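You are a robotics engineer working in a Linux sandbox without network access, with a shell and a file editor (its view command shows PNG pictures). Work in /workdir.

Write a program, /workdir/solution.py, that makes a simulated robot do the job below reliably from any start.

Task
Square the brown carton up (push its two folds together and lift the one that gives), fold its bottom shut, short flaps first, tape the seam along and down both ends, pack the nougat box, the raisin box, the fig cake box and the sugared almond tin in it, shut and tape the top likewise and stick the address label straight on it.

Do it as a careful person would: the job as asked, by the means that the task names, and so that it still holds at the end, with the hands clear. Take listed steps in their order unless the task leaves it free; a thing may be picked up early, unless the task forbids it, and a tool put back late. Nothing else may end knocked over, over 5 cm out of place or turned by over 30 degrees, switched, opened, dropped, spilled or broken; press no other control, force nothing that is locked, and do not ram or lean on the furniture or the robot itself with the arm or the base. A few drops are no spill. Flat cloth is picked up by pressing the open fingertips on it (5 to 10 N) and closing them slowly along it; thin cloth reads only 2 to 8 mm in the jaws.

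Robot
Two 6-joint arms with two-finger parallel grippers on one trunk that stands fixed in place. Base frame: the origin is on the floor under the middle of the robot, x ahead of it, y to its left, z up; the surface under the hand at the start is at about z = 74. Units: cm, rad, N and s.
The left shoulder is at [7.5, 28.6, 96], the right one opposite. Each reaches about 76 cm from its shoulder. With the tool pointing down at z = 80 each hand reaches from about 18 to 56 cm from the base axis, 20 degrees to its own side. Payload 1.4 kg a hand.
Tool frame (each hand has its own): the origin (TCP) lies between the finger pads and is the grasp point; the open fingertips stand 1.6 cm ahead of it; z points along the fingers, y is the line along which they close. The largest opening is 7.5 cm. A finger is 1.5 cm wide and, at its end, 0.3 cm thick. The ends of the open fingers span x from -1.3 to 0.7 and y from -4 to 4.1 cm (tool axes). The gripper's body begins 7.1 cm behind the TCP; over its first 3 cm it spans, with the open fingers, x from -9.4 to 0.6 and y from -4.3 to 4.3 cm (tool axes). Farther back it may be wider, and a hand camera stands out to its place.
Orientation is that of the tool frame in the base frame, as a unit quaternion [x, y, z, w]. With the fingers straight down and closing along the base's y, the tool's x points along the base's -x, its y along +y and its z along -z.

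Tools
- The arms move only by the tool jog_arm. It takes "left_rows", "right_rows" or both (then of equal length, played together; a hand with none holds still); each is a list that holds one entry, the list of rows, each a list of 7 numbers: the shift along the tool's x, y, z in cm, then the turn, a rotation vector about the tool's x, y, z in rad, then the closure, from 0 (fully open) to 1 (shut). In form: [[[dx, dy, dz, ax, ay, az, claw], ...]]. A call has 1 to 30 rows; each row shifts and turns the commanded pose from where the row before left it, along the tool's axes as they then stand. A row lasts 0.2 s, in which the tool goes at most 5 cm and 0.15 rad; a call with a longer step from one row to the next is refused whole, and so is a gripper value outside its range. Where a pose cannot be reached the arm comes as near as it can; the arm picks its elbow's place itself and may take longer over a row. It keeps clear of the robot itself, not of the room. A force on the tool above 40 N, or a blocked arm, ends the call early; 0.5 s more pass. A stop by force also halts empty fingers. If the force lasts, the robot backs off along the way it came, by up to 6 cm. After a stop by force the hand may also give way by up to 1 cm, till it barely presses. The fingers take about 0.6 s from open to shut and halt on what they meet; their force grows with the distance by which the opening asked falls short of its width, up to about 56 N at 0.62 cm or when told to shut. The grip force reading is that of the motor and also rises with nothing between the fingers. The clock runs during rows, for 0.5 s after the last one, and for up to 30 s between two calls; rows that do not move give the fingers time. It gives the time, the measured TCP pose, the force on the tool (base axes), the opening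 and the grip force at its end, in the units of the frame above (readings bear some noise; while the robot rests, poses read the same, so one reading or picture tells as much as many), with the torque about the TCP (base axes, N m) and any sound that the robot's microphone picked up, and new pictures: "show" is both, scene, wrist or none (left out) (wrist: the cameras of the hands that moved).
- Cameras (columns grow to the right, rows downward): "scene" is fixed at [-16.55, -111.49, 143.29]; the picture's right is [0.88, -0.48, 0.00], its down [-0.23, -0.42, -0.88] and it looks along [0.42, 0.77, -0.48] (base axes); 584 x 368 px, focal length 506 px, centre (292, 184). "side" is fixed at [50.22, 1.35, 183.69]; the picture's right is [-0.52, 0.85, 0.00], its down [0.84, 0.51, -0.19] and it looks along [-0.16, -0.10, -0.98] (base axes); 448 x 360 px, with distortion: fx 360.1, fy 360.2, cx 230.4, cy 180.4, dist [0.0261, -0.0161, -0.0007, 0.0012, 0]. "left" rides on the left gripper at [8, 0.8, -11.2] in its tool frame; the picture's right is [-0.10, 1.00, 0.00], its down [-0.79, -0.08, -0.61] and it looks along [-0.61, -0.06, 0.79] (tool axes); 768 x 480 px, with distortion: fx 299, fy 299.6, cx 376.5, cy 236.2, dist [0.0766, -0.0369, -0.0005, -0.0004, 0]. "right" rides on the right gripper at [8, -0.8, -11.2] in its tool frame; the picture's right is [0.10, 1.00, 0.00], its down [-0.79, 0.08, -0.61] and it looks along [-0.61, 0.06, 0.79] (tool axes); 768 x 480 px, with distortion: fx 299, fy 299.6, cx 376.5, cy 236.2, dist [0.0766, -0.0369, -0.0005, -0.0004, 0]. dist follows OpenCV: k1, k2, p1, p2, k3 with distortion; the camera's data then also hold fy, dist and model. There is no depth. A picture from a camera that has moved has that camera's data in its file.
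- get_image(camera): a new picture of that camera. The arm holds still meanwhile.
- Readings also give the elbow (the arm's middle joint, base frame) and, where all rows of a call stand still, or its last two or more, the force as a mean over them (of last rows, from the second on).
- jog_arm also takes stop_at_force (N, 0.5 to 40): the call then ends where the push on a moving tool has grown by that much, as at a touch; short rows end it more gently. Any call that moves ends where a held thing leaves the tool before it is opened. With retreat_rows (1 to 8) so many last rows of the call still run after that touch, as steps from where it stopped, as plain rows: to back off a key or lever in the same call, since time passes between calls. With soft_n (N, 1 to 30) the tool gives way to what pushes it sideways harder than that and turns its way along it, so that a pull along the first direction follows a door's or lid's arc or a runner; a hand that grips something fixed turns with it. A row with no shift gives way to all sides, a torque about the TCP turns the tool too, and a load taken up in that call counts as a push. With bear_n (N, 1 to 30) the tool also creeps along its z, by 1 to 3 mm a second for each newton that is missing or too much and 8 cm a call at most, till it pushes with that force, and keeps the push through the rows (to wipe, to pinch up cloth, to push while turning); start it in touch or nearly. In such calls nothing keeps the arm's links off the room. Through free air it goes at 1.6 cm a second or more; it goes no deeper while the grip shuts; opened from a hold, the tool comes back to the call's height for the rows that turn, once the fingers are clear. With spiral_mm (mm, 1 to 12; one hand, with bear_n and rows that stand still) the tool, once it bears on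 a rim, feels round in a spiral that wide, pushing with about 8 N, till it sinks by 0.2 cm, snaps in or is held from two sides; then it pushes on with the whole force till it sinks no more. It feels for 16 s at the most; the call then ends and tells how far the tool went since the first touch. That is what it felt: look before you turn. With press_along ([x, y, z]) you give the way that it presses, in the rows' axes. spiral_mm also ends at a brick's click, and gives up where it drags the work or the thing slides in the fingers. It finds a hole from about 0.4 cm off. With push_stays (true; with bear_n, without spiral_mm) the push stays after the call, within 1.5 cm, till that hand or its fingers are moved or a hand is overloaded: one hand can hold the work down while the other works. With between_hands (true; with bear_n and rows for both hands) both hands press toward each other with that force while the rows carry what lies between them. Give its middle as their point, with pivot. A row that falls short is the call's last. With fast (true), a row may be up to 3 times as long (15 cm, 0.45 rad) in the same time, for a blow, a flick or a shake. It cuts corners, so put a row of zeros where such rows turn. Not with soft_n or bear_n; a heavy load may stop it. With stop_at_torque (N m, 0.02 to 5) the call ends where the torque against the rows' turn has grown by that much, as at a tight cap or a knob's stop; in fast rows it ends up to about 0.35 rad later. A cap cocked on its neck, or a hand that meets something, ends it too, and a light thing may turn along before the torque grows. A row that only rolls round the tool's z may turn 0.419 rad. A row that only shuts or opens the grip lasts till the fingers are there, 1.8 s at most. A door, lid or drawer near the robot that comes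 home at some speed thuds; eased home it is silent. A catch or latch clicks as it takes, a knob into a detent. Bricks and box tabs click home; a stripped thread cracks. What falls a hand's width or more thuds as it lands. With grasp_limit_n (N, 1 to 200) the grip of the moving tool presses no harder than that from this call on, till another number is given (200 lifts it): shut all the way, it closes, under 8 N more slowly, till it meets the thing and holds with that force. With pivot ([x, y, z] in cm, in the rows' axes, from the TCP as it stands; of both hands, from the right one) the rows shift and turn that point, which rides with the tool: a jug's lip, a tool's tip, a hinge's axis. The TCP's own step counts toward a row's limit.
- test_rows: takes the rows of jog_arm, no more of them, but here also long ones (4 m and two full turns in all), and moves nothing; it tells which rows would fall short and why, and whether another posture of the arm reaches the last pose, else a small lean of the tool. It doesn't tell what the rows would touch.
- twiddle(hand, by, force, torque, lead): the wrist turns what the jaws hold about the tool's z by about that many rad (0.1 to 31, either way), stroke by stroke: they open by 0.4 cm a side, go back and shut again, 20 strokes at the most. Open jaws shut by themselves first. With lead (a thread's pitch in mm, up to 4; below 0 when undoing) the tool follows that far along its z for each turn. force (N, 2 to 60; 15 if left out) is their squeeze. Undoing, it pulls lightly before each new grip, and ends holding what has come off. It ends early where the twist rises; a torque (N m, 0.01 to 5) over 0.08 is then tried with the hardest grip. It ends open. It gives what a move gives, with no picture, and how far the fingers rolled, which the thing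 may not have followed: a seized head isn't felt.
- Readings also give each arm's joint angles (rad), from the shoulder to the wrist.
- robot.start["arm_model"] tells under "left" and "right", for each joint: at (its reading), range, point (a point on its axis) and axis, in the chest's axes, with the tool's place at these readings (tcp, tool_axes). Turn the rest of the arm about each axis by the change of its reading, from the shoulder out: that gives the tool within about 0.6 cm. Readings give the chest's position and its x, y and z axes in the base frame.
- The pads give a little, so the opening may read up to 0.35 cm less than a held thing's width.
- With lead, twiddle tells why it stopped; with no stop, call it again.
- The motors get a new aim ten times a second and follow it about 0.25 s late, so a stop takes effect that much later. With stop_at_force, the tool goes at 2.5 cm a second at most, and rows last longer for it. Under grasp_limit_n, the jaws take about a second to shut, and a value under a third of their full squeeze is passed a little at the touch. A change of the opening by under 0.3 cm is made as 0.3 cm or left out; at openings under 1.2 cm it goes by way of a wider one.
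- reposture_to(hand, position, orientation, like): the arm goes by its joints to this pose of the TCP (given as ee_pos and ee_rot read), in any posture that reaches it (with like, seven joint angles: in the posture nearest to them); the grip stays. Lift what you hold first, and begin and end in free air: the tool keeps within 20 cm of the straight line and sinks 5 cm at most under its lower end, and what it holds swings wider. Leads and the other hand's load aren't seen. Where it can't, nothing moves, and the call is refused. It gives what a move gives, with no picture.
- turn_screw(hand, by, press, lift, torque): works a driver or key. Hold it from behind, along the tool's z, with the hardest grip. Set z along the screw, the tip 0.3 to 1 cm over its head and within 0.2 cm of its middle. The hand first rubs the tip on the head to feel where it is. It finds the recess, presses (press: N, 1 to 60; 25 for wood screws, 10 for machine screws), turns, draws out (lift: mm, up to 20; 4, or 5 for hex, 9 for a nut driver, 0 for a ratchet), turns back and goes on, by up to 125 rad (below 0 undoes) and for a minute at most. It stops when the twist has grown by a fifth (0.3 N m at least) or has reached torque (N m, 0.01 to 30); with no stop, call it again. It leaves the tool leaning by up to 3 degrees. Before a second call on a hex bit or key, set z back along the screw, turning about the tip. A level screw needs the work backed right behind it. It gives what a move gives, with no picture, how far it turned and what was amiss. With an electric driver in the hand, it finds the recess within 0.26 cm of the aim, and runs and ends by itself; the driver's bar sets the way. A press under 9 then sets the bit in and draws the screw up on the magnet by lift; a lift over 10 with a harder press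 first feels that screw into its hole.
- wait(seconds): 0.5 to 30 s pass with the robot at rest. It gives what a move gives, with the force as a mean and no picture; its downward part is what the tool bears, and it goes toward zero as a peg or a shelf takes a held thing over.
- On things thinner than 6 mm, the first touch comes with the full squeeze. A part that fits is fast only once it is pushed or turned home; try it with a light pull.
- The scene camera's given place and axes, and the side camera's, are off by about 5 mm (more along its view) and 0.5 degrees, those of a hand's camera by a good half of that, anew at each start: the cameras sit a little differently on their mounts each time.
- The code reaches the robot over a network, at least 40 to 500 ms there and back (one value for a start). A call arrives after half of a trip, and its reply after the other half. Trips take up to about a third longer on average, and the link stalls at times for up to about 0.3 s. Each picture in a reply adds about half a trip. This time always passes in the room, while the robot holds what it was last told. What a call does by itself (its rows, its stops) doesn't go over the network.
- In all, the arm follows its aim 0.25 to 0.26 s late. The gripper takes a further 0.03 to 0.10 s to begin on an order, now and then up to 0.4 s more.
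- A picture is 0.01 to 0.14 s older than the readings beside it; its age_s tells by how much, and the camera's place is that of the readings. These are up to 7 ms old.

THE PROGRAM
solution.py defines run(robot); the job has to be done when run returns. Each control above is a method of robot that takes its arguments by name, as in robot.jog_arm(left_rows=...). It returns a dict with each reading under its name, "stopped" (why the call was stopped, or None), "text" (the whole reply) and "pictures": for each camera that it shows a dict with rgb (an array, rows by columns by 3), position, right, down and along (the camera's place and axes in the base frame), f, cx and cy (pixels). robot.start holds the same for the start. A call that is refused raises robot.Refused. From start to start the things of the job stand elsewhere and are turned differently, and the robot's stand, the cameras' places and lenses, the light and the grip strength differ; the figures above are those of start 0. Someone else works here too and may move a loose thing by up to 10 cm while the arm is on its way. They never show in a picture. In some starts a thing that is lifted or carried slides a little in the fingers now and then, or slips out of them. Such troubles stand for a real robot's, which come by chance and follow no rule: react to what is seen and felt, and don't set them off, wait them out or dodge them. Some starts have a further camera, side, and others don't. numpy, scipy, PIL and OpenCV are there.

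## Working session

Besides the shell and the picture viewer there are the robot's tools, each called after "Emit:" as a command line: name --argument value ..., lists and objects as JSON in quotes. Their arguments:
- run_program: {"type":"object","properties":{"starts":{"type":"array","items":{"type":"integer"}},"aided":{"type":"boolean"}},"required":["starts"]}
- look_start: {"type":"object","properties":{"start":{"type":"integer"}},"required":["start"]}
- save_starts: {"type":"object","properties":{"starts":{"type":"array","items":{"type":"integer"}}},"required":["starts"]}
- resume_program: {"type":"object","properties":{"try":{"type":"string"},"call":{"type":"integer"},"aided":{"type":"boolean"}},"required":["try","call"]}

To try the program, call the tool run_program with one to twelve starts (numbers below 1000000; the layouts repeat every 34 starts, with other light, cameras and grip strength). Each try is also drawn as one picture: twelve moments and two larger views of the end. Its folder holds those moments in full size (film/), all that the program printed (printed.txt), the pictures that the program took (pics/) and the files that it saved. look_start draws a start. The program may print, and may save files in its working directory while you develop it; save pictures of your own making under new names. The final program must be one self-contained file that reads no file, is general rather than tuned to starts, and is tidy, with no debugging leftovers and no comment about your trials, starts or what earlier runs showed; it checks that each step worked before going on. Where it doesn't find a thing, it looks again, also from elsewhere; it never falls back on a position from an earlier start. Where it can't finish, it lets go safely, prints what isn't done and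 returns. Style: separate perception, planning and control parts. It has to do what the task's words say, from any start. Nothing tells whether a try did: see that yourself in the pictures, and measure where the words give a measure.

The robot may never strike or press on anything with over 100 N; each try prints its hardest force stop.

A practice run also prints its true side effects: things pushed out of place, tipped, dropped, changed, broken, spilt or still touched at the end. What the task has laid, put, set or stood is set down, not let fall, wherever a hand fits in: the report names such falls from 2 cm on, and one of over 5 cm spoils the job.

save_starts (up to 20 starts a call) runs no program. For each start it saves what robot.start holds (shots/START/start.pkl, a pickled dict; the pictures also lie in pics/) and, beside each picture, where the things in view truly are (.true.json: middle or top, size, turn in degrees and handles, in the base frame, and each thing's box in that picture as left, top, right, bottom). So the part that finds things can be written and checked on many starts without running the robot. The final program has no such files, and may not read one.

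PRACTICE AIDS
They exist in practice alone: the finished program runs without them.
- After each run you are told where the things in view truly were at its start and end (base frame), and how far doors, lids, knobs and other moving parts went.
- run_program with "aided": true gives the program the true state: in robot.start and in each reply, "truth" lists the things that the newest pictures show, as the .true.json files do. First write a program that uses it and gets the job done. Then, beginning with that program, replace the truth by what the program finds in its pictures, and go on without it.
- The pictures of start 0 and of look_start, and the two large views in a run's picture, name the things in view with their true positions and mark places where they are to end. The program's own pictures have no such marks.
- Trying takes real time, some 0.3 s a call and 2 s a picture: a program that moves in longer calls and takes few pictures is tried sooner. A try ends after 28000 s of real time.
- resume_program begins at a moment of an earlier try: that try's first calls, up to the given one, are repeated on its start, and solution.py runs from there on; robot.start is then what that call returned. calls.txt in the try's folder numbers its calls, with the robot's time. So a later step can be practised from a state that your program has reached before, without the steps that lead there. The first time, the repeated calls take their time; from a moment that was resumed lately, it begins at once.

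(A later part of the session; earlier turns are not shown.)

```bash
cd /workdir && cat src/a_*.py src/b_*.py src/c_*.py
```

```text
"""Squares a flat carton up, folds and tapes its bottom, packs four goods in it, shuts and tapes it and labels it."""
import copy
import math
from functools import partial

import cv2
import numpy as np
from scipy import ndimage, optimize
from scipy.spatial.transform import Rotation

# ======================================================================================================================
# Geometry (cm; degrees, save for joint angles and rotation vectors)
# ======================================================================================================================
X, Y, Z = np.eye(3)
TABLE = 74.0
HANDS = ('left', 'right')


def vec(*a):
    return np.array(a, float)


def norm(v):
    return np.linalg.norm(v, axis=-1)


def unit(v):
    v = np.asarray(v, float)
    return v / np.maximum(norm(v), 1e-9)[..., None]


def cos_sin(degrees):
    return math.cos(math.radians(degrees)), math.sin(math.radians(degrees))


def from_rotvec(v):
    return cv2.Rodrigues(np.array(v, float))[0]


def rotvec(R):
    return Rotation.from_matrix(R).as_rotvec()


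def rot(axis, degrees):
    return from_rotvec(axis * math.radians(degrees))


def wrap(degrees, period=360.0):
    return (degrees + period / 2) % period - period / 2


def heading(v):
    return math.degrees(math.atan2(v[1], v[0]))


def ramp(v, low, high):
    return np.clip((v - low) / (high - low), 0, 1)


def aim(z, x_hint):
    """Orientation with the given z axis and its x axis as near to the hint as can be."""
    z = unit(z)
    x = unit(x_hint - z * (x_hint @ z))
    return np.column_stack([x, np.cross(z, x), z])


def down(yaw=0.0, tilt=0.0):
    """Tool facing yaw with the fingers down, then swung forward by tilt."""
    return rot(Z, yaw) @ rot(Y, -tilt) @ np.diag([-1.0, 1.0, -1.0])


class Pose:
    """A rigid transform."""

    def __init__(self, p=(0, 0, 0), R=None):
        self.p = np.array(p, float)
        self.R = np.eye(3) if R is None else R

    def __matmul__(self, other):
        if isinstance(other, Pose):
            return Pose(self.R @ other.p + self.p, self.R @ other.R)
        return np.asarray(other, float) @ self.R.T + self.p

    @property
    def yaw(self):
        return heading(self.R[:, 0])

    def inv(self):
        return Pose(-self.R.T @ self.p, self.R.T)

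    def shifted(self, d):
        return Pose(self.p + d, self.R)

    def ahead(self, distance):
        return self.shifted(self.R[:, 2] * distance)

    def spun(self, degrees):
        """Turned about its own z axis."""
        return Pose(self.p, self.R @ rot(Z, degrees))

    def nudged(self, v):
        """Shifted by v[:3] and turned about its origin by the rotation vector v[3:], both in the outer axes."""
        return Pose(self.p + v[:3], from_rotvec(v[3:]) @ self.R)

    def toward(self, other, t):
        return Pose(self.p + (other.p - self.p) * t, self.R @ from_rotvec(rotvec(self.R.T @ other.R) * t))

    def gap(self, other):
        """Distance (cm) and angle (rad) to another pose."""
        return norm(other.p - self.p), norm(rotvec(self.R.T @ other.R))


def on_table(x, y, yaw=0.0):
    return Pose((x, y, TABLE), rot(Z, yaw))


def unit_prism(sides):
    """Face normals and offsets of a box or drum that spans -1 to 1, and its edges: their ends and their two faces."""
    turn = np.arange(sides) * 2 * math.pi / sides
    reach = math.sqrt(2) if sides == 4 else 1.0
    corners = reach * np.c_[np.cos(turn - math.pi / sides), np.sin(turn - math.pi / sides), 0 * turn]
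    normals = np.r_[np.c_[np.cos(turn), np.sin(turn), 0 * turn], [Z, -Z]]
    ends, faces = [], []
    for i, (a, b) in enumerate(zip(corners, np.roll(corners, -1, 0))):
        ends += [(a + Z, b + Z), (a - Z, b - Z), (b - Z, b + Z)]
        faces += [(i, sides), (i, sides + 1), (i, (i + 1) % sides)]
    return normals, np.r_[np.full(sides, reach * math.cos(math.pi / sides)), 1, 1], np.array(ends), np.array(faces)


BOX, DRUM = unit_prism(4), unit_prism(16)


class Block:
    """A box or an upright drum, with the name of its colour if it is to be looked for."""

    def __init__(self, pose, size, paint=None, form=BOX):
        self.pose, self.half, self.paint, self.form = pose, np.array(size, float) / 2, paint, form

    def local(self, points):
        return (points - self.pose.p) @ self.pose.R

    def distance(self, points):
        d = abs(self.local(points)) - self.half
        return norm(np.maximum(d, 0)) + np.minimum(d.max(-1), 0)

    def entry(self, eye, points):
        """Where the rays from the eye through the points enter it, as a share of the way to them; inf if they miss."""
        normals, offsets = self.form[:2]
        start = self.local(eye) / self.half
        closing = (self.local(points) / self.half - start) @ normals.T
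        share = (offsets - normals @ start) / np.where(abs(closing) < 1e-9, 1e-9, closing)
        enter, leave = np.where(closing < -1e-9, share, 0).max(1), np.where(closing < -1e-9, np.inf, share).min(1)
        return np.where(enter < leave, enter, np.inf)


# ======================================================================================================================
# The arms' build
# ======================================================================================================================
ARM_BASE = {'left': vec(6, 30, 96), 'right': vec(6, -30, 96)}
UPPER_ARM, FOREARM, FOREARM_BEND = 26.4, math.hypot(24.5, 6.0), math.atan2(6.0, 24.5)
JOINT_LOW = vec(-2.58, -1.53, 0.04, -1.53, -1.53, -2.05)
JOINT_HIGH = vec(2.58, 2.05, 3.05, 1.53, 1.53, 2.05)
JOINT_STIFFNESS = vec(80, 80, 80, 10, 10, 10) * 100
WRIST = vec(-4.4, 0, -16.63)
TIP = vec(-0.25, 0, 1.6)
FULL_GAP = 7.5


def solve_arm(hand, pose):
    """Joint angles (yaw, three pitches, side swing, roll) for a tool pose, and its margin to full stretch (dm)."""
    base = ARM_BASE[hand]
    wrist = pose @ WRIST
    yaw = math.atan2(wrist[1] - base[1], wrist[0] - base[0])
    c, s = math.cos(yaw), math.sin(yaw)
    M = np.array([[c, s, 0], [-s, c, 0], [0, 0, 1]]) @ pose.R * (-1, 1, -1)
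    pitch, roll = math.atan2(M[0, 2], M[2, 2]), math.atan2(M[1, 0], M[1, 1])
    swing = -math.asin(min(max(M[1, 2], -1), 1))
    r = math.hypot(*(wrist - base)[:2]) - 2 + 7.4 * math.sin(pitch)
    h = wrist[2] - base[2] + 7.4 * math.cos(pitch)
    span = math.hypot(r, h)
    bend = math.acos(min(max((span ** 2 - UPPER_ARM ** 2 - FOREARM ** 2) / (2 * UPPER_ARM * FOREARM), -1), 1))
    lean = math.atan2(r, h) - math.atan2(FOREARM * math.sin(bend), UPPER_ARM + FOREARM * math.cos(bend))
    elbow = bend + FOREARM_BEND
    q = vec(yaw, lean, elbow, (pitch - lean - elbow + 2 * math.pi) % (2 * math.pi) - math.pi, swing, roll)
    return q, (UPPER_ARM + FOREARM - span) / 10


def joint_axes(hand, q):
    """Axes of the six joints, a point on each, and the tool's pose."""
    R = from_rotvec(Z * q[0])
    side, out = R[:, 1], R[:, 0]
    shoulder = ARM_BASE[hand] + 2 * out
    elbow = shoulder + UPPER_ARM * (out * math.sin(q[1]) + Z * math.cos(q[1]))
    a = q[1] + q[2] - FOREARM_BEND
    joint4 = elbow + FOREARM * (out * math.sin(a) + Z * math.cos(a))
    R = R @ from_rotvec(Y * (q[1] + q[2] + q[3] - math.pi))
    wrist, swing_axis = joint4 - 7.4 * R[:, 2], R[:, 0]
    R = R @ from_rotvec(X * q[4]) @ from_rotvec(Z * q[5])
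    return (np.array([Z, side, side, side, swing_axis, R[:, 2]]),
            np.array([ARM_BASE[hand], shoulder, elbow, joint4, wrist, wrist]), Pose(wrist, R * (-1, 1, -1)) @ Pose(-WRIST))


def tool_pose(hand, q):
    return joint_axes(hand, q)[2]


def turns(axis, angles):
    """Rotation matrices about a base axis (0, 1 or 2) for many angles."""
    i, j = (axis + 1) % 3, (axis + 2) % 3
    R = np.zeros((len(angles), 3, 3))
    R[:, axis, axis], R[:, i, i], R[:, j, j] = 1, np.cos(angles), np.cos(angles)
    R[:, j, i], R[:, i, j] = np.sin(angles), -np.sin(angles)
    return R


def hand_balls(gap):
    """Balls (x, y, z, radius, in tool axes) that cover the gripper and, last, its camera."""
    finger = [(-0.25, 0.15, 1.1, 0.6), (-0.4, 0.3, -0.3, 0.9), (-2, 0.3, -0.6, 0.7), (-0.6, 0.6, -2.6, 1.1),
              (-3.6, 0.6, -2.6, 1.0), (-0.7, 1.0, -5.2, 1.3), (-3.5, 1.0, -5.2, 1.3), (-6, 0.9, -4.7, 1.2), (-8.4, 1.0, -6, 1.2)]
    body = [(x, y, -8.3, 1.7) for x in (-0.9, -4.4, -7.9) for y in (-2.9, 0, 2.9)]
    rest = [(-4.4, 0, -12, 3.1), (0.5, 0, -12.3, 1.2), (4.2, 0, -12.3, 1.2), (8.4, 0, -12, 2.1)]
    fingers = [(x, side * (y + gap / 2), z, r) for x, y, z, r in finger for side in (1, -1)]
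    return np.array([(-4.4, 0, -10, 3.0)] + fingers + body + rest, float)


def arm_balls(hand, q, own):
    """Centres (n, m, 3) and radii (m) of balls that cover what rides on the tool and the arm, for n postures."""
    q = np.atleast_2d(q)
    R = turns(2, q[:, 0])
    out = R[:, :, 0]
    way = lambda a: out * np.sin(a)[:, None] + Z * np.cos(a)[:, None]
    elbow = ARM_BASE[hand] + 2 * out + UPPER_ARM * way(q[:, 1])
    joint4 = elbow + FOREARM * way(q[:, 1] + q[:, 2] - FOREARM_BEND)
    R = R @ turns(1, q[:, 1:4].sum(1) - math.pi)
    wrist = joint4 - 7.4 * R[:, :, 2]
    links = [wrist, wrist + 5.6 * R[:, :, 0], joint4, 0.7 * joint4 + 0.3 * elbow, 0.4 * joint4 + 0.6 * elbow, elbow]
    R = R @ turns(0, q[:, 4]) @ turns(2, q[:, 5]) * (-1, 1, -1)
    tool = wrist[:, None] + (own[:, :3] - WRIST) @ R.transpose(0, 2, 1)
    return np.concatenate([tool, np.stack(links, 1)], 1), np.r_[own[:, 3], 4.2, 4.2, 5.2, 3.6, 3.8, 5.0]


def arm_blocks(hand, tool, gap):
    """Blocks that cover an arm, for what it hides in a picture."""
    _, shoulder, elbow, joint4, wrist, _ = joint_axes(hand, solve_arm(hand, tool)[0])[1]
    links = [(ARM_BASE[hand] - 10 * Z, shoulder, 9), (shoulder, elbow, 9), (elbow, joint4, 9), (joint4, wrist, 9),
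             (wrist, tool @ vec(-4.4, 0, -11), 7)]
    blocks = [Block(Pose((a + b) / 2, aim(b - a, X + 0.1 * Y)), (d, d, norm(b - a) + 6), form=DRUM) for a, b, d in links]
    parts = [((-4.4, 0, -8.2), (10.4, 10.4, 3.2))]
    for x, z, wide, thick, long in ((-0.6, 0.4, 2.4, 0.9, 2.6), (-1.6, -2, 4.4, 1.7, 2.4), (-3.8, -5, 9, 2.7, 3.8)):
        parts += [((x, side * (gap + thick - 0.1) / 2, z), (wide, thick, long)) for side in (1, -1)]
    return blocks + [Block(tool @ Pose(at), size) for at, size in parts]


# ======================================================================================================================
# The things' shapes
# ======================================================================================================================
LENGTH, WIDTH, HEIGHT, FLAP, BOARD = 22.0, 15.0, 9.6, 7.5, 0.35
HINGE_DROP = 0.4
TIN = 'sugared almond tin'
GOODS = {'nougat box': ((13.0, 5.2, 2.4), 'red'), 'fig cake box': ((8.0, 5.0, 3.0), 'green'),
         'raisin box': ((8.5, 5.0, 3.6), 'purple'), TIN: ((5.2, 5.2, 5.8), 'tin')}
LABEL, FEEDER_HEIGHT = (11.4, 7.6), 7.5
GUN_ROLLER = Pose((10.3, -6.2, 2.9))


def carton_blocks(middle, shear=0.0, upper=(0, 0, 0, 0), lower=(0, 0, 0, 0)):
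    """Walls and flaps about the carton's middle (x along it); flaps at +x, +y, -x and -y, their angles inward."""
    c, s = cos_sin(shear)
    blocks = []
    for i in range(4):
        long = i % 2
        spine = Pose(vec(-s, c, 0) * WIDTH / 2, rot(Z, 90)) if long else Pose(X * LENGTH / 2, rot(Z, shear))
        wall = middle.spun(180 * (i // 2)) @ spine @ Pose(X * BOARD / 2)
        span, height = (LENGTH, HEIGHT) if long else (WIDTH, HEIGHT - 2 * HINGE_DROP)
        blocks.append(Block(wall, (BOARD, span, height), 'brown'))
        for side, angles in ((1, upper), (-1, lower)):
            hinge = wall @ Pose(Z * side * height / 2, rot(Y, -side * angles[i]))
            blocks.append(Block(hinge @ Pose(Z * side * FLAP / 2), (BOARD, span - (0 if long else 1.0), FLAP), 'brown'))
    return blocks


def lying(frame, shear):
    """The middle of the carton that lies on a long wall; the frame stands under that wall's right fold, x along it."""
    c, s = cos_sin(shear)
    return frame @ Pose((0, (LENGTH - WIDTH * s) / 2, BOARD + WIDTH * c / 2), np.array([Z, X, Y]))


def goods_blocks(name, foot):
    size, paint = GOODS[name]
    return [Block(foot @ Pose(Z * size[2] / 2), size, paint, DRUM if paint == 'tin' else BOX)]


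def label_blocks(middle):
    return [Block(middle, (*LABEL, 0.02), 'white')]


def feeder_blocks(foot):
    """The feeder with its label, from the table under the label's middle; the label comes out along -x."""
    return [*label_blocks(foot @ Pose(Z * FEEDER_HEIGHT)), Block(foot @ Pose((2.95, 0, 3.8)), (10.9, 11.7, 7.1), 'dark')]


def gun_blocks(roller):
    """The tape gun about its roller's middle: x from the handle to the roller, y to the blade's side."""
    return [Block(roller @ Pose((-10.3, 6.2, 0)), (10.3, 10.3, 5.0), 'reel', DRUM),
            Block(roller @ Pose((-22.55, 4.4, 0.1)), (12.2, 2.0, 3.0), 'red'),
            Block(roller @ Pose((-0.6, 0.8, 0)), (3.6, 4.2, 5.4))]


def table_blocks(corner):
    """The table's top from its near left corner on, with covers on its far and right sides, which are not looked for."""
    return [Block(corner @ Pose((22, -52, -0.2)), (44, 104, 0.4), 'wood'),
            Block(corner @ Pose((44, -52, -0.2)), (2, 106, 0.9)), Block(corner @ Pose((22, -104, -0.2)), (46, 2, 0.9))]


def poster_blocks(foot):
    """The instruction board, from the middle of its lower edge."""
    return [Block(foot @ Pose(R=rot(Y, -60.8)) @ Pose((15.1, 0, -0.1)), (30.2, 42.3, 0.3), 'paper')]
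```

```bash
cd /workdir && cat src/d_*.py src/e_*.py
```

```text
# ======================================================================================================================
# Perception: pictures, and shapes fitted to their edges
# ======================================================================================================================
TABLE_TINT = vec(0.155, 0.25, 5.1)
PAINTS = {
    'brown': lambda a, b, v: (ramp(a + b, 0.48, 0.68), ramp(b - 1.3 * a, -0.2, -0.08), ramp(a, 0.1, 0.2)),
    'tape': lambda a, b, v: (ramp(b, 0.6, 0.8), ramp(a, 0.33, 0.43), ramp(v, 3.4, 3.8)),
    'reel': lambda a, b, v: (ramp(a + b, 0.9, 1.25), ramp(a, 0.3, 0.42)),
    'red': lambda a, b, v: (ramp(a - b, 0.2, 0.55), ramp(b, -0.15, 0.0)),
    'purple': lambda a, b, v: (ramp(a - b, 0.1, 0.5), ramp(b, 0.1, -0.15)),
    'green': lambda a, b, v: (ramp(b - a, 0.2, 0.5), ramp(a, 0.12, -0.1)),
    'gold': lambda a, b, v: (ramp(b - a, 0.25, 0.55), ramp(a, 0.05, 0.15), ramp(a, 0.44, 0.36)),
    'tin': lambda a, b, v: (np.maximum(np.prod(PAINTS['gold'](a, b, v), 0), ramp(b, 0.0, -0.25) * ramp(a, 0.12, -0.05)),),
    'white': lambda a, b, v: (ramp(v, 4.4, 5.1), ramp(a + b, 0.36, 0.22)),
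    'paper': lambda a, b, v: (ramp(v, 4.4, 4.9), ramp(a + b, 0.38, 0.28), ramp(a + b, 0.05, 0.15)),
    'wood': lambda a, b, v: (ramp(v, 4.2, 4.7), ramp(a + b, 0.68, 0.5), ramp(a + b, 0.24, 0.34)),
    'dark': lambda a, b, v: (ramp(v, 4.75, 4.25), ramp(abs(a) + abs(b), 0.5, 0.3)),
}
PRINTED = ('red', 'purple', 'green', 'tin', 'white')


class View:
    """A picture with its camera's model and given pose, and the colours in it."""

    def __init__(self, name, picture):
        self.name = name
        u, _, vt = np.linalg.svd(np.column_stack([picture['right'], picture['down'], picture['along']]))
        self.pose = Pose(picture['position'], u @ vt)
        self.f = vec(picture['f'], picture.get('fy', picture['f']))
        self.c = vec(picture['cx'], picture['cy'])
        self.dist = np.array(picture.get('dist', np.zeros(5)), float)
        log = np.log(cv2.GaussianBlur(np.asarray(picture['rgb'], np.float32), (0, 0), 0.8) + 4)
        self.tint = np.dstack([log[..., 0] - log[..., 1], log[..., 1] - log[..., 2], log.mean(2)])
        self.size = vec(*log.shape[1::-1])
        self.cast, self.paints, self.arms, self.arm_depth = np.zeros(3), {}, [], None

    def project(self, points, pose):
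        """Pixels of the points; those behind the camera or far off its axis get -1000."""
        c = (points - pose.p) @ pose.R
        n = c[..., :2] / np.maximum(c[..., 2:], 1e-6)
        bad = (c[..., 2] < 1.0) | ((n ** 2).sum(-1) > 2.4)
        n[bad] = 0
        k1, k2, p1, p2, k3 = self.dist
        x, y = n[..., 0], n[..., 1]
        r2 = x * x + y * y
        gain = 1 + r2 * (k1 + r2 * (k2 + r2 * k3))
        uv = np.stack([x * gain + 2 * p1 * x * y + p2 * (r2 + 2 * x * x),
                       y * gain + p1 * (r2 + 2 * y * y) + 2 * p2 * x * y], -1) * self.f + self.c
        uv[bad] = -1000
        return uv

    def rays(self, uv, pose):
        K = np.array([[self.f[0], 0, self.c[0]], [0, self.f[1], self.c[1]], [0, 0, 1]])
        n = cv2.undistortPoints(np.array(uv, float).reshape(-1, 1, 2), K, self.dist).reshape(-1, 2)
        return unit(np.c_[n, np.ones(len(n))] @ pose.R.T)

    def inside(self, uv, border=4):
        return ((uv > border) & (uv < self.size - 1 - border)).all(-1)

    def paint(self, name):
        """How surely each pixel has that colour, from 0 to 1; print on it is filled in."""
        if name not in self.paints:
            share = np.minimum.reduce(PAINTS[name](*np.moveaxis(self.tint - self.cast, 2, 0))).astype(np.float32)
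            if name in PRINTED:
                share = cv2.morphologyEx(share, cv2.MORPH_CLOSE, np.ones((7, 7) if self.name in HANDS else (3, 3), np.uint8))
            self.paints[name] = share
        return self.paints[name]

    def hidden(self, uv, distance):
        """Whether an arm may stand at these pixels, nearer than the distance."""
        cell = 6
        if self.arm_depth is None:
            grid = np.stack(np.meshgrid(*(np.arange(cell / 2, n + cell, cell) for n in self.size)), -1)
            ahead = self.pose.p + self.rays(grid, self.pose)
            depth = np.min([np.full(len(ahead), np.inf)] + [block.entry(self.pose.p, ahead) for block in self.arms], 0)
            self.arm_depth = ndimage.minimum_filter(depth.reshape(grid.shape[:2]), 2)
        at = (np.clip(uv, 0, self.size - 1) / cell).astype(int)
        return self.arm_depth[at[..., 1], at[..., 0]] < distance


def pick(image, uv):
    """The image's values at the pixels."""
    flat = uv.reshape(-1, 2).astype(np.float32)
    rows = np.resize(flat, (len(flat) // 1024 + 1, 1024, 2))
    values = cv2.remap(image, rows, None, cv2.INTER_LINEAR, borderMode=cv2.BORDER_REPLICATE)
    return values.reshape(-1, *image.shape[2:])[:len(flat)].reshape(*uv.shape[:-1], *image.shape[2:])


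class Outline:
    """Short pieces of the painted blocks' edges that show from an eye; the outer ones have another colour beyond them."""

    def __init__(self, blocks, eye):
        pieces = [(i, *piece) for i, block in enumerate(blocks) if block.paint for piece in self.pieces(block, eye)]
        self.owner, self.ends, outer = (np.array(column) for column in zip(*pieces))
        ends = self.place(blocks)
        middle = ends.mean(1)
        across = unit(np.cross(ends[:, 1] - ends[:, 0], middle - eye))
        centres = np.array([block.pose.p for block in blocks])[self.owner]
        outward = across * np.sign(((middle - centres) * across).sum(1))[:, None]
        distance = norm(middle - eye)
        shown = np.min([block.entry(eye, middle) for block in blocks], 0) > 1 - 0.25 / distance
        paints = np.array([block.paint or '' for block in blocks])[self.owner]
        beyond = middle + outward * (0.2 + 0.004 * distance[:, None])
        for block in blocks:
            outer &= (paints != block.paint) | np.isinf(block.entry(eye, beyond))
        self.owner, self.ends, self.outer, self.outward, self.paints = (
            column[shown] for column in (self.owner, self.ends, outer, outward, paints))

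    @staticmethod
    def pieces(block, eye):
        normals, offsets, ends, faces = block.form
        facing = (normals @ (block.local(eye) / block.half) > offsets)[faces].sum(1)
        creased = block.half.min() > 0.5 and block.form is BOX
        for (a, b), count in zip(ends * block.half, facing):
            if norm(b - a) > 0.6 and (count == 1 or count == 2 and creased):
                cuts = np.linspace(a, b, math.ceil(norm(b - a) / (2.2 if block.half.max() > 6.6 else 1.3)) + 1)
                for piece in zip(cuts, cuts[1:]):
                    yield piece, count == 1

    def place(self, blocks):
        R, p = np.array([block.pose.R for block in blocks]), np.array([block.pose.p for block in blocks])
        return self.ends @ R[self.owner].transpose(0, 2, 1) + p[self.owner, None]


class Edges:
    """For each piece of outline in a view: how the unknowns move it across itself, and the likeliest edges beside it."""
    CHOICES = 4

    def __init__(self, view, scenes, mix, widest):
        """scenes: the blocks and the camera's pose as believed, then with one unknown changed each; mix weighs these."""
        blocks, pose = scenes[0]
        outline = Outline(blocks, pose.p)
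        points = outline.place(blocks)
        ends, middle = view.project(points, pose), points.mean(1)
        uv, along, distance = ends.mean(1), ends[:, 1] - ends[:, 0], norm(middle - pose.p)
        normal = unit(along[:, ::-1] * (1, -1))
        normal *= np.sign(((view.project(middle + 0.1 * outline.outward, pose) - view.project(middle, pose)) * normal).sum(1))[:, None]
        moved = np.array([view.project(outline.place(b), p).mean(1) for b, p in scenes[1:]]) - uv
        keep = view.inside(ends).all(1) & ~view.hidden(uv, distance + 1) & (norm(along) > 1.5) & (abs(moved) < 200).all((0, 2))
        self.slope = (moved * normal).sum(-1).T[keep] @ mix
        self.uv, self.along, self.normal, self.distance, self.outer, self.paints, self.owner = (
            column[keep] for column in (uv, along, normal, distance, outline.outer, outline.paints, outline.owner))
        self.noise = np.hypot(1.0, 0.15 * view.f[0] / self.distance)
        self.weight = np.minimum(norm(self.along) / 9, 1) * np.where(self.outer, 1, 0.5)
        self.offsets, self.strengths = np.zeros((2, keep.sum(), self.CHOICES))
        if keep.any():
            self.scan(view, np.minimum(widest * norm(self.slope), 90) + 4 * self.noise)

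    def scan(self, view, reach):
        offsets = np.arange(-math.ceil(reach.max()) - 4.0, math.ceil(reach.max()) + 5)
        line = self.uv[:, None] + self.normal[:, None] * offsets[:, None]
        grid = line[:, :, None] + self.along[:, None, None] * np.linspace(-0.4, 0.4, 5)[:, None]
        share = np.zeros(line.shape[:2])
        for paint in set(self.paints):
            share[self.paints == paint] = pick(view.paint(paint), grid[self.paints == paint]).mean(2)
        change = lambda profile: ndimage.gaussian_filter1d(profile, 1.2, axis=1, order=1) * 3.6
        shade = abs(change(pick(view.tint, grid)[..., 2].mean(2))) * ndimage.maximum_filter1d(share, 5, axis=1)
        strength = np.where(self.outer[:, None], np.tanh(-2 * change(share)) * 0.8 + np.tanh(shade / 0.15) * 0.2, np.tanh(shade / 0.15))
        strength *= view.inside(line) & ~view.hidden(line, self.distance[:, None] + 1) & (abs(offsets) < reach[:, None])
        before, here, after = strength[:, :-2], strength[:, 1:-1], strength[:, 2:]
        peaks = np.where((here > before) & (here >= after) & (here > 0.12), here, 0)
        best = np.argsort(-peaks * (1 - 0.3 * abs(offsets[1:-1]) / reach[:, None]), 1)[:, :self.CHOICES]
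        fine = offsets[1:-1] + 0.5 * (after - before) / np.maximum(2 * here - before - after, 1e-6)
        self.offsets, self.strengths = np.take_along_axis(fine, best, 1), np.take_along_axis(peaks, best, 1)

    def matches(self, guesses, window):
        """For each guess and piece: the offset of the edge that suits it best, and how well that does (0 to 1)."""
        fit = self.strengths * np.exp(-0.5 * ((self.offsets - (guesses @ self.slope.T)[..., None]) / window[:, None]) ** 2)
        best = fit.argmax(-1)
        return self.offsets[np.arange(len(window)), best], np.take_along_axis(fit, best[..., None], -1)[..., 0]


class Fit:
    """The unknowns of a scene that best explain the edges in some views, with their covariance and the evidence."""

    def __init__(self, views, scene, mean, cov, starts=48):
        """scene(unknowns) gives the blocks and the pose of each view's camera; mean and cov are what is known before."""
        root, random = np.linalg.cholesky(cov), np.random.default_rng(0)
        state, steps, n = np.zeros(len(mean)), 0.02 * np.sqrt(np.diag(cov)), len(mean)
        for widest, count in ((2.6, starts), (0.8, starts // 4), (0.1, 1)):
            scenes = [scene(mean + root @ state + change) for change in np.r_[[np.zeros(n)], np.diag(steps)]]
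            self.edges = [Edges(view, [(blocks, poses[i]) for blocks, poses in scenes], root / steps[:, None], widest)
                          for i, view in enumerate(views)]
            guesses = random.normal(size=(count, n)) * widest / 2.6 * np.linspace(0, 1.4, count)[:, None]
            for blur in widest * vec(0.2, 0.14, 0.09, 0.06, 0.035, 0.02, 0.01, 0, 0):
                information, pull, scores = self.terms(guesses, blur)
                guesses = np.linalg.solve(information, (pull - state)[..., None])[..., 0]
            information, _, scores = self.terms(guesses, 0)
            scores -= 0.5 * norm(guesses + state) ** 2
            best = scores.argmax()
            state = state + guesses[best]
        self.mean, self.score, self.surprise = mean + root @ state, scores[best], abs(state).max()
        self.cov = root @ np.linalg.inv(np.eye(n) + (information[best] - np.eye(n)) / 4) @ root.T
        self.found = [e.matches(guesses[best][None], 1.5 * e.noise)[1][0] for e in self.edges]

    def terms(self, guesses, blur):
        """The normal equations and the score of each guess, with the edges matched within a window that wide."""
        count, n = guesses.shape
        information, pull, scores = np.tile(np.eye(n), (count, 1, 1)), np.zeros((count, n)), np.zeros(count)
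        for e in self.edges:
            window = np.hypot(e.noise, blur * norm(e.slope))
            offsets, fit = e.matches(guesses, window)
            weight = fit * e.weight / window ** 2
            information += (e.slope.T * weight[:, None]) @ e.slope
            pull += (weight * offsets) @ e.slope
            scores += fit @ e.weight
        return information, pull, scores

    def support(self, name=None):
        """How much of the thing's outer outline was found, and what share that is of what should show."""
        weights = [e.weight * e.outer * (name is None or self.owners[e.owner] == name) for e in self.edges]
        found = sum(w @ f for w, f in zip(weights, self.found))
        return found, found / max(sum(w.sum() for w in weights), 1e-6)

    def shows(self, name):
        amount, share = self.support(name)
        return amount > 5 and share > 0.42


def search(views, poses, blocks, places, yaws, count=4):
    """Unlike poses (x, y, yaw) at which the tops of the blocks, given about the origin, best suit the colours seen."""
    probes = []
    for block in (block for block in blocks if block.paint):
        lid = Block(block.pose @ Pose(Z * block.half[2]), (*2 * block.half[:2], 0.02), block.paint, block.form)
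        rim = np.array([np.mean(piece, 0) for piece, _ in Outline.pieces(lid, lid.pose @ (500 * Z))])
        rim = rim[::math.ceil(len(rim) / (16 + len(rim) / 4))]
        outward = unit((rim / lid.half) ** (9 if block.form is BOX else 1) * (1, 1, 0))
        probes.append((block.paint, lid.pose @ np.stack([rim - outward * min(1.5, lid.half[:2].min()), rim + outward * 1.8], 1)))
    places = np.c_[places, np.zeros(len(places))]
    middle = probes[0][1].mean((0, 1))
    if norm(middle[:2]) < 3:
        ring = [places + middle + d for d in (0, 1.5 * X, -1.5 * X, 1.5 * Y, -1.5 * Y)]
        seen = [pick(view.paint(probes[0][0]), uv) * view.inside(uv)
                for view, pose in zip(views, poses) for uv in (view.project(points, pose) for points in ring)]
        places = places[np.argsort(-np.sum(seen, 0))[:int(150 + 3 * np.prod(blocks[0].half[:2]))]]
    total, shown = np.zeros((2, len(yaws), len(places)))
    for i, yaw in enumerate(yaws):
        for paint, pairs in probes:
            points = places[:, None, None] + pairs @ rot(Z, yaw).T
            for view, pose in zip(views, poses):
                uv = view.project(points, pose)
                visible = (view.inside(uv) & ~view.hidden(uv, norm(points - pose.p))).all(-1)
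                total[i] += (pick(view.paint(paint), uv) @ (1, -1) * visible).sum(1)
                shown[i] += visible.sum(1)
    scores, found = total / (shown + sum(len(pairs) for _, pairs in probes)), []
    while len(found) < count and scores.max() > (0.5 * found[0][0] if found else 0.05):
        i, j = np.unravel_index(scores.argmax(), scores.shape)
        found.append((scores[i, j], vec(*places[j, :2], yaws[i])))
        scores[np.ix_(abs(wrap(np.array(yaws) - yaws[i])) < 21, norm(places - places[j]) < 4)] = 0
    return [numbers for _, numbers in found]


# ======================================================================================================================
# Perception: where the things are, and how far the hands and cameras are from their readings
# ======================================================================================================================
class Belief:
    """Named groups of numbers with their means and their joint covariance."""

    def __init__(self):
        self.mean, self.cov, self.slots = np.zeros(0), np.zeros((0, 0)), {}

    def __getitem__(self, name):
        return self.mean[self.slots[name]]

    def set(self, name, mean, spread):
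        """Forgets what was known of the group and begins anew."""
        if name not in self.slots or len(self.slots[name]) != len(mean):
            self.slots[name] = np.arange(len(mean)) + len(self.mean)
            self.mean, self.cov = np.pad(self.mean, (0, len(mean))), np.pad(self.cov, (0, len(mean)))
        at = self.slots[name]
        self.mean[at], self.cov[at], self.cov[:, at] = mean, 0, 0
        self.loosen(name, spread)

    def loosen(self, name, spread):
        self.cov[self.slots[name], self.slots[name]] += np.square(spread)

    def spread(self, name):
        return np.sqrt(np.diag(self.cov)[self.slots[name]])

    def rows(self, name, slope=None):
        """The rows that give the group, or a linear function of it, from all the numbers."""
        rows = np.eye(len(self.mean))[self.slots[name]]
        return rows if slope is None else slope @ rows

    def revise(self, rows, before, change, after):
        """A function of the numbers (plus noise) had the covariance before; it has now shifted and has that after."""
        gain = np.linalg.solve(before, rows @ self.cov).T
        self.mean, self.cov = self.mean + gain @ change, self.cov + gain @ (after - before) @ gain.T


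def hand_slope(hand, read):
    """Shift and turn of the tool for a unit of each flaw: six joints' zeros, the arm's foot shifted and tilted."""
    axes, origins, _ = joint_axes(hand, solve_arm(hand, read)[0])
    axes, origins = np.r_[axes, [X, Y]], np.r_[origins, origins[:1], origins[:1]]
    return np.r_[np.c_[np.cross(axes, read.p - origins).T, np.eye(3)], np.c_[axes.T, np.zeros((3, 3))]]


class World:
    """The things on the table, each a shape with some unknown numbers (x, y and yaw first), and the robot's flaws."""
    WOBBLE = vec(0.2, 0.2, 0.2, 0.007, 0.007, 0.007)

    def __init__(self):
        self.belief, self.shapes, self.casts = Belief(), {}, {}
        self.floor = TABLE + FEEDER_HEIGHT + 1
        for name in ('scene', 'side'):
            self.belief.set(name, np.zeros(6), [0.6] * 3 + [0.009] * 3)
        for hand, side in zip(HANDS, (1, -1)):
            self.belief.set(hand + ' camera', np.zeros(6), [0.25] * 3 + [0.005] * 3)
            self.belief.set(hand, np.zeros(11), (0.015, 0.015, 0.015, 0.05, 0.04, 0.05, 0.012, 0.012, 1.3, 1.3, 1.3))
            for x, y, tilt in ((35, 25, 0), (45, 0, 30)):
                rows = self.belief.rows(hand, hand_slope(hand, Pose((x, y * side, 85), down(-20 * side, tilt)))[:3])
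                before, noise = rows @ self.belief.cov @ rows.T, 0.7 ** 2 * np.eye(3)
                self.belief.revise(rows, before, np.zeros(3), before @ np.linalg.solve(before + noise, noise))

    def tool(self, hand, read):
        """Where the tool is when it reads so."""
        return read.nudged(hand_slope(hand, read) @ self.belief[hand])

    def reading(self, hand, pose):
        """What the tool reads when it is there."""
        read = pose
        for _ in range(2):
            read = pose.nudged(-hand_slope(hand, read) @ self.belief[hand])
        return read

    def camera(self, view):
        """The camera's pose, the rows that give its shift and turn from the flaws, and its spread beyond that."""
        if view.name not in HANDS:
            return view.pose.nudged(self.belief[view.name]), self.belief.rows(view.name), self.WOBBLE / 8
        hand, tool = view.name, self.tool(view.name, view.tool)
        pose = tool @ (view.tool.inv() @ view.pose).nudged(self.belief[hand + ' camera'])
        carry = np.eye(6)
        carry[:3, 3:] = np.cross(np.eye(3), pose.p - tool.p).T
        rows = self.belief.rows(hand, carry @ hand_slope(hand, view.tool))
        return pose, rows + self.belief.rows(hand + ' camera', np.kron(np.eye(2), tool.R)), self.WOBBLE

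    def put(self, name, shape, numbers, spread):
        self.shapes[name] = shape
        self.belief.set(name, numbers, spread)

    def place(self, name):
        return on_table(*self.belief[name][:3])

    def blocks_of(self, name, numbers=None):
        numbers = self.belief[name] if numbers is None else numbers
        return self.shapes[name](on_table(*numbers[:3]), *numbers[3:])

    def blocks(self, *save):
        """The blocks of all that stands on the table, save the named things."""
        return [block for name in self.shapes if name not in (*save, 'table') for block in self.blocks_of(name)]

    def balance(self, view):
        """Takes the camera's colour cast from what the view shows of the table."""
        cast = self.casts.get(view.name, np.zeros(3))
        points = np.stack(np.meshgrid(np.arange(30, 70, 1.5), np.arange(-60, 42, 1.5), TABLE), -1).reshape(-1, 3)
        uv = view.project(points, self.camera(view)[0])
        tints = pick(view.tint, uv[view.inside(uv) & ~view.hidden(uv, 999)]) - TABLE_TINT
        for width in (0.2, 0.08):
            bare = (abs((tints - cast)[:, :2].sum(1)) < width) & (tints[:, 2] > -0.5)
            if bare.sum() > 150:
                cast = np.median(tints[bare], 0)
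        view.cast = self.casts[view.name] = cast

    def fit(self, views, names):
        """Fits the named things and the cameras to the views; gives the fit, which learn() takes over."""
        poses, camera_rows, wobbles = zip(*map(self.camera, views))
        cuts = np.cumsum([len(self.belief[name]) for name in names] + [6] * len(views))
        rows = np.vstack([self.belief.rows(name) for name in names] + list(camera_rows))
        mean = np.concatenate([self.belief[name] for name in names] + [np.zeros(6 * len(views))])
        cov = rows @ self.belief.cov @ rows.T + np.diag(np.concatenate([np.full(cuts[len(names) - 1], 0.01), *wobbles]) ** 2)
        rest = [Block(b.pose, 2 * b.half, None, b.form) for b in self.blocks(*names)]
        built = {}

        def scene(numbers):
            groups = np.split(numbers, cuts[:-1])
            keys = [(name, *group) for name, group in zip(names, groups)]
            built.update({key: self.blocks_of(key[0], key[1:]) for key in keys if key not in built})
            return [b for key in keys for b in built[key]] + rest, [p.nudged(v) for p, v in zip(poses, groups[len(names):])]

        fit = Fit(views, scene, mean, cov)
        fit.owners = np.array([name for name in names for _ in self.blocks_of(name)])
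        fit.numbers = dict(zip(names, np.split(fit.mean, cuts)))
        fit.revision = rows, cov, fit.mean - mean, fit.cov
        return fit

    def learn(self, fit):
        self.belief.revise(*fit.revision)

    def spare(self, points):
        """How far the points lie within the table's near and left edges."""
        return ((self.place('table').inv() @ points)[..., :2] * (1, -1)).min(-1)

    def places(self, name):
        """The places, a centimetre apart, where the thing may be."""
        grid = np.stack(np.meshgrid(np.arange(14.0, 92), np.arange(-85.0, 70), TABLE + 1), -1).reshape(-1, 3)
        if name == 'table':
            return grid[(grid[:, 0] < 45) & (grid[:, 1] > 20), :2]
        if 'table' in self.shapes:
            grid = grid[self.spare(grid) > 0]
        for block in self.blocks(name):
            grid = grid[block.distance(grid) > 1]
        return grid[:, :2]

    def find(self, views, name):
        """Looks for a thing all over the table; True if it is there."""
        shape, likeness, yaws, twins = LOOKS[name]
        spread = (1.5, 1.5, 1.0 if len(yaws) == 1 else 6.0)
        tries = []
        for numbers in search(views, [self.camera(view)[0] for view in views], likeness(on_table(0, 0)), self.places(name), yaws):
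            for twin in twins:
                self.put(name, shape, numbers + (0, 0, twin), spread)
                tries.append((self.fit(views, [name]), numbers + (0, 0, twin)))
        tries = [(fit, numbers) for fit, numbers in tries if fit.shows(name)]
        self.shapes.pop(name, None)
        if tries:
            fit, numbers = max(tries, key=lambda tried: tried[0].score * tried[0].support(name)[1])
            self.put(name, shape, numbers, spread)
            self.learn(fit)
            self.last = fit
        return bool(tries)


def flat_carton(middle):
    return carton_blocks(lying(middle @ Pose(Y * -3.5), 88), 88)


def lying_gun(reel):
    return gun_blocks(reel @ GUN_ROLLER)


def flat_likeness(middle):
    return [Block(middle @ Pose(Z * 0.5), (24.4, 37.2, 1), 'brown')]


def tin_likeness(foot):
    size = GOODS[TIN][0]
    return [Block(foot @ Pose(Z * size[2] / 2), size, 'gold', DRUM)]


# For each thing: its shape, the likeness that is searched for, the yaws to try, and turns that leave the likeness alike.
LOOKS = {
    'carton': (flat_carton, flat_likeness, range(-90, 90, 6), (0, 180)),
    'table': (table_blocks, table_blocks, [0], [0]),
    'gun': (lying_gun, lying_gun, range(-180, 180, 10), [0]),
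    'poster': (poster_blocks, poster_blocks, range(-24, 25, 6), [0]),
    'feeder': (feeder_blocks, feeder_blocks, range(-60, 61, 12), [0]),
    **{name: (partial(goods_blocks, name), partial(goods_blocks, name), range(-90, 90, 12), [0]) for name in GOODS},
    TIN: (partial(goods_blocks, TIN), tin_likeness, [0], [0]),
}
```

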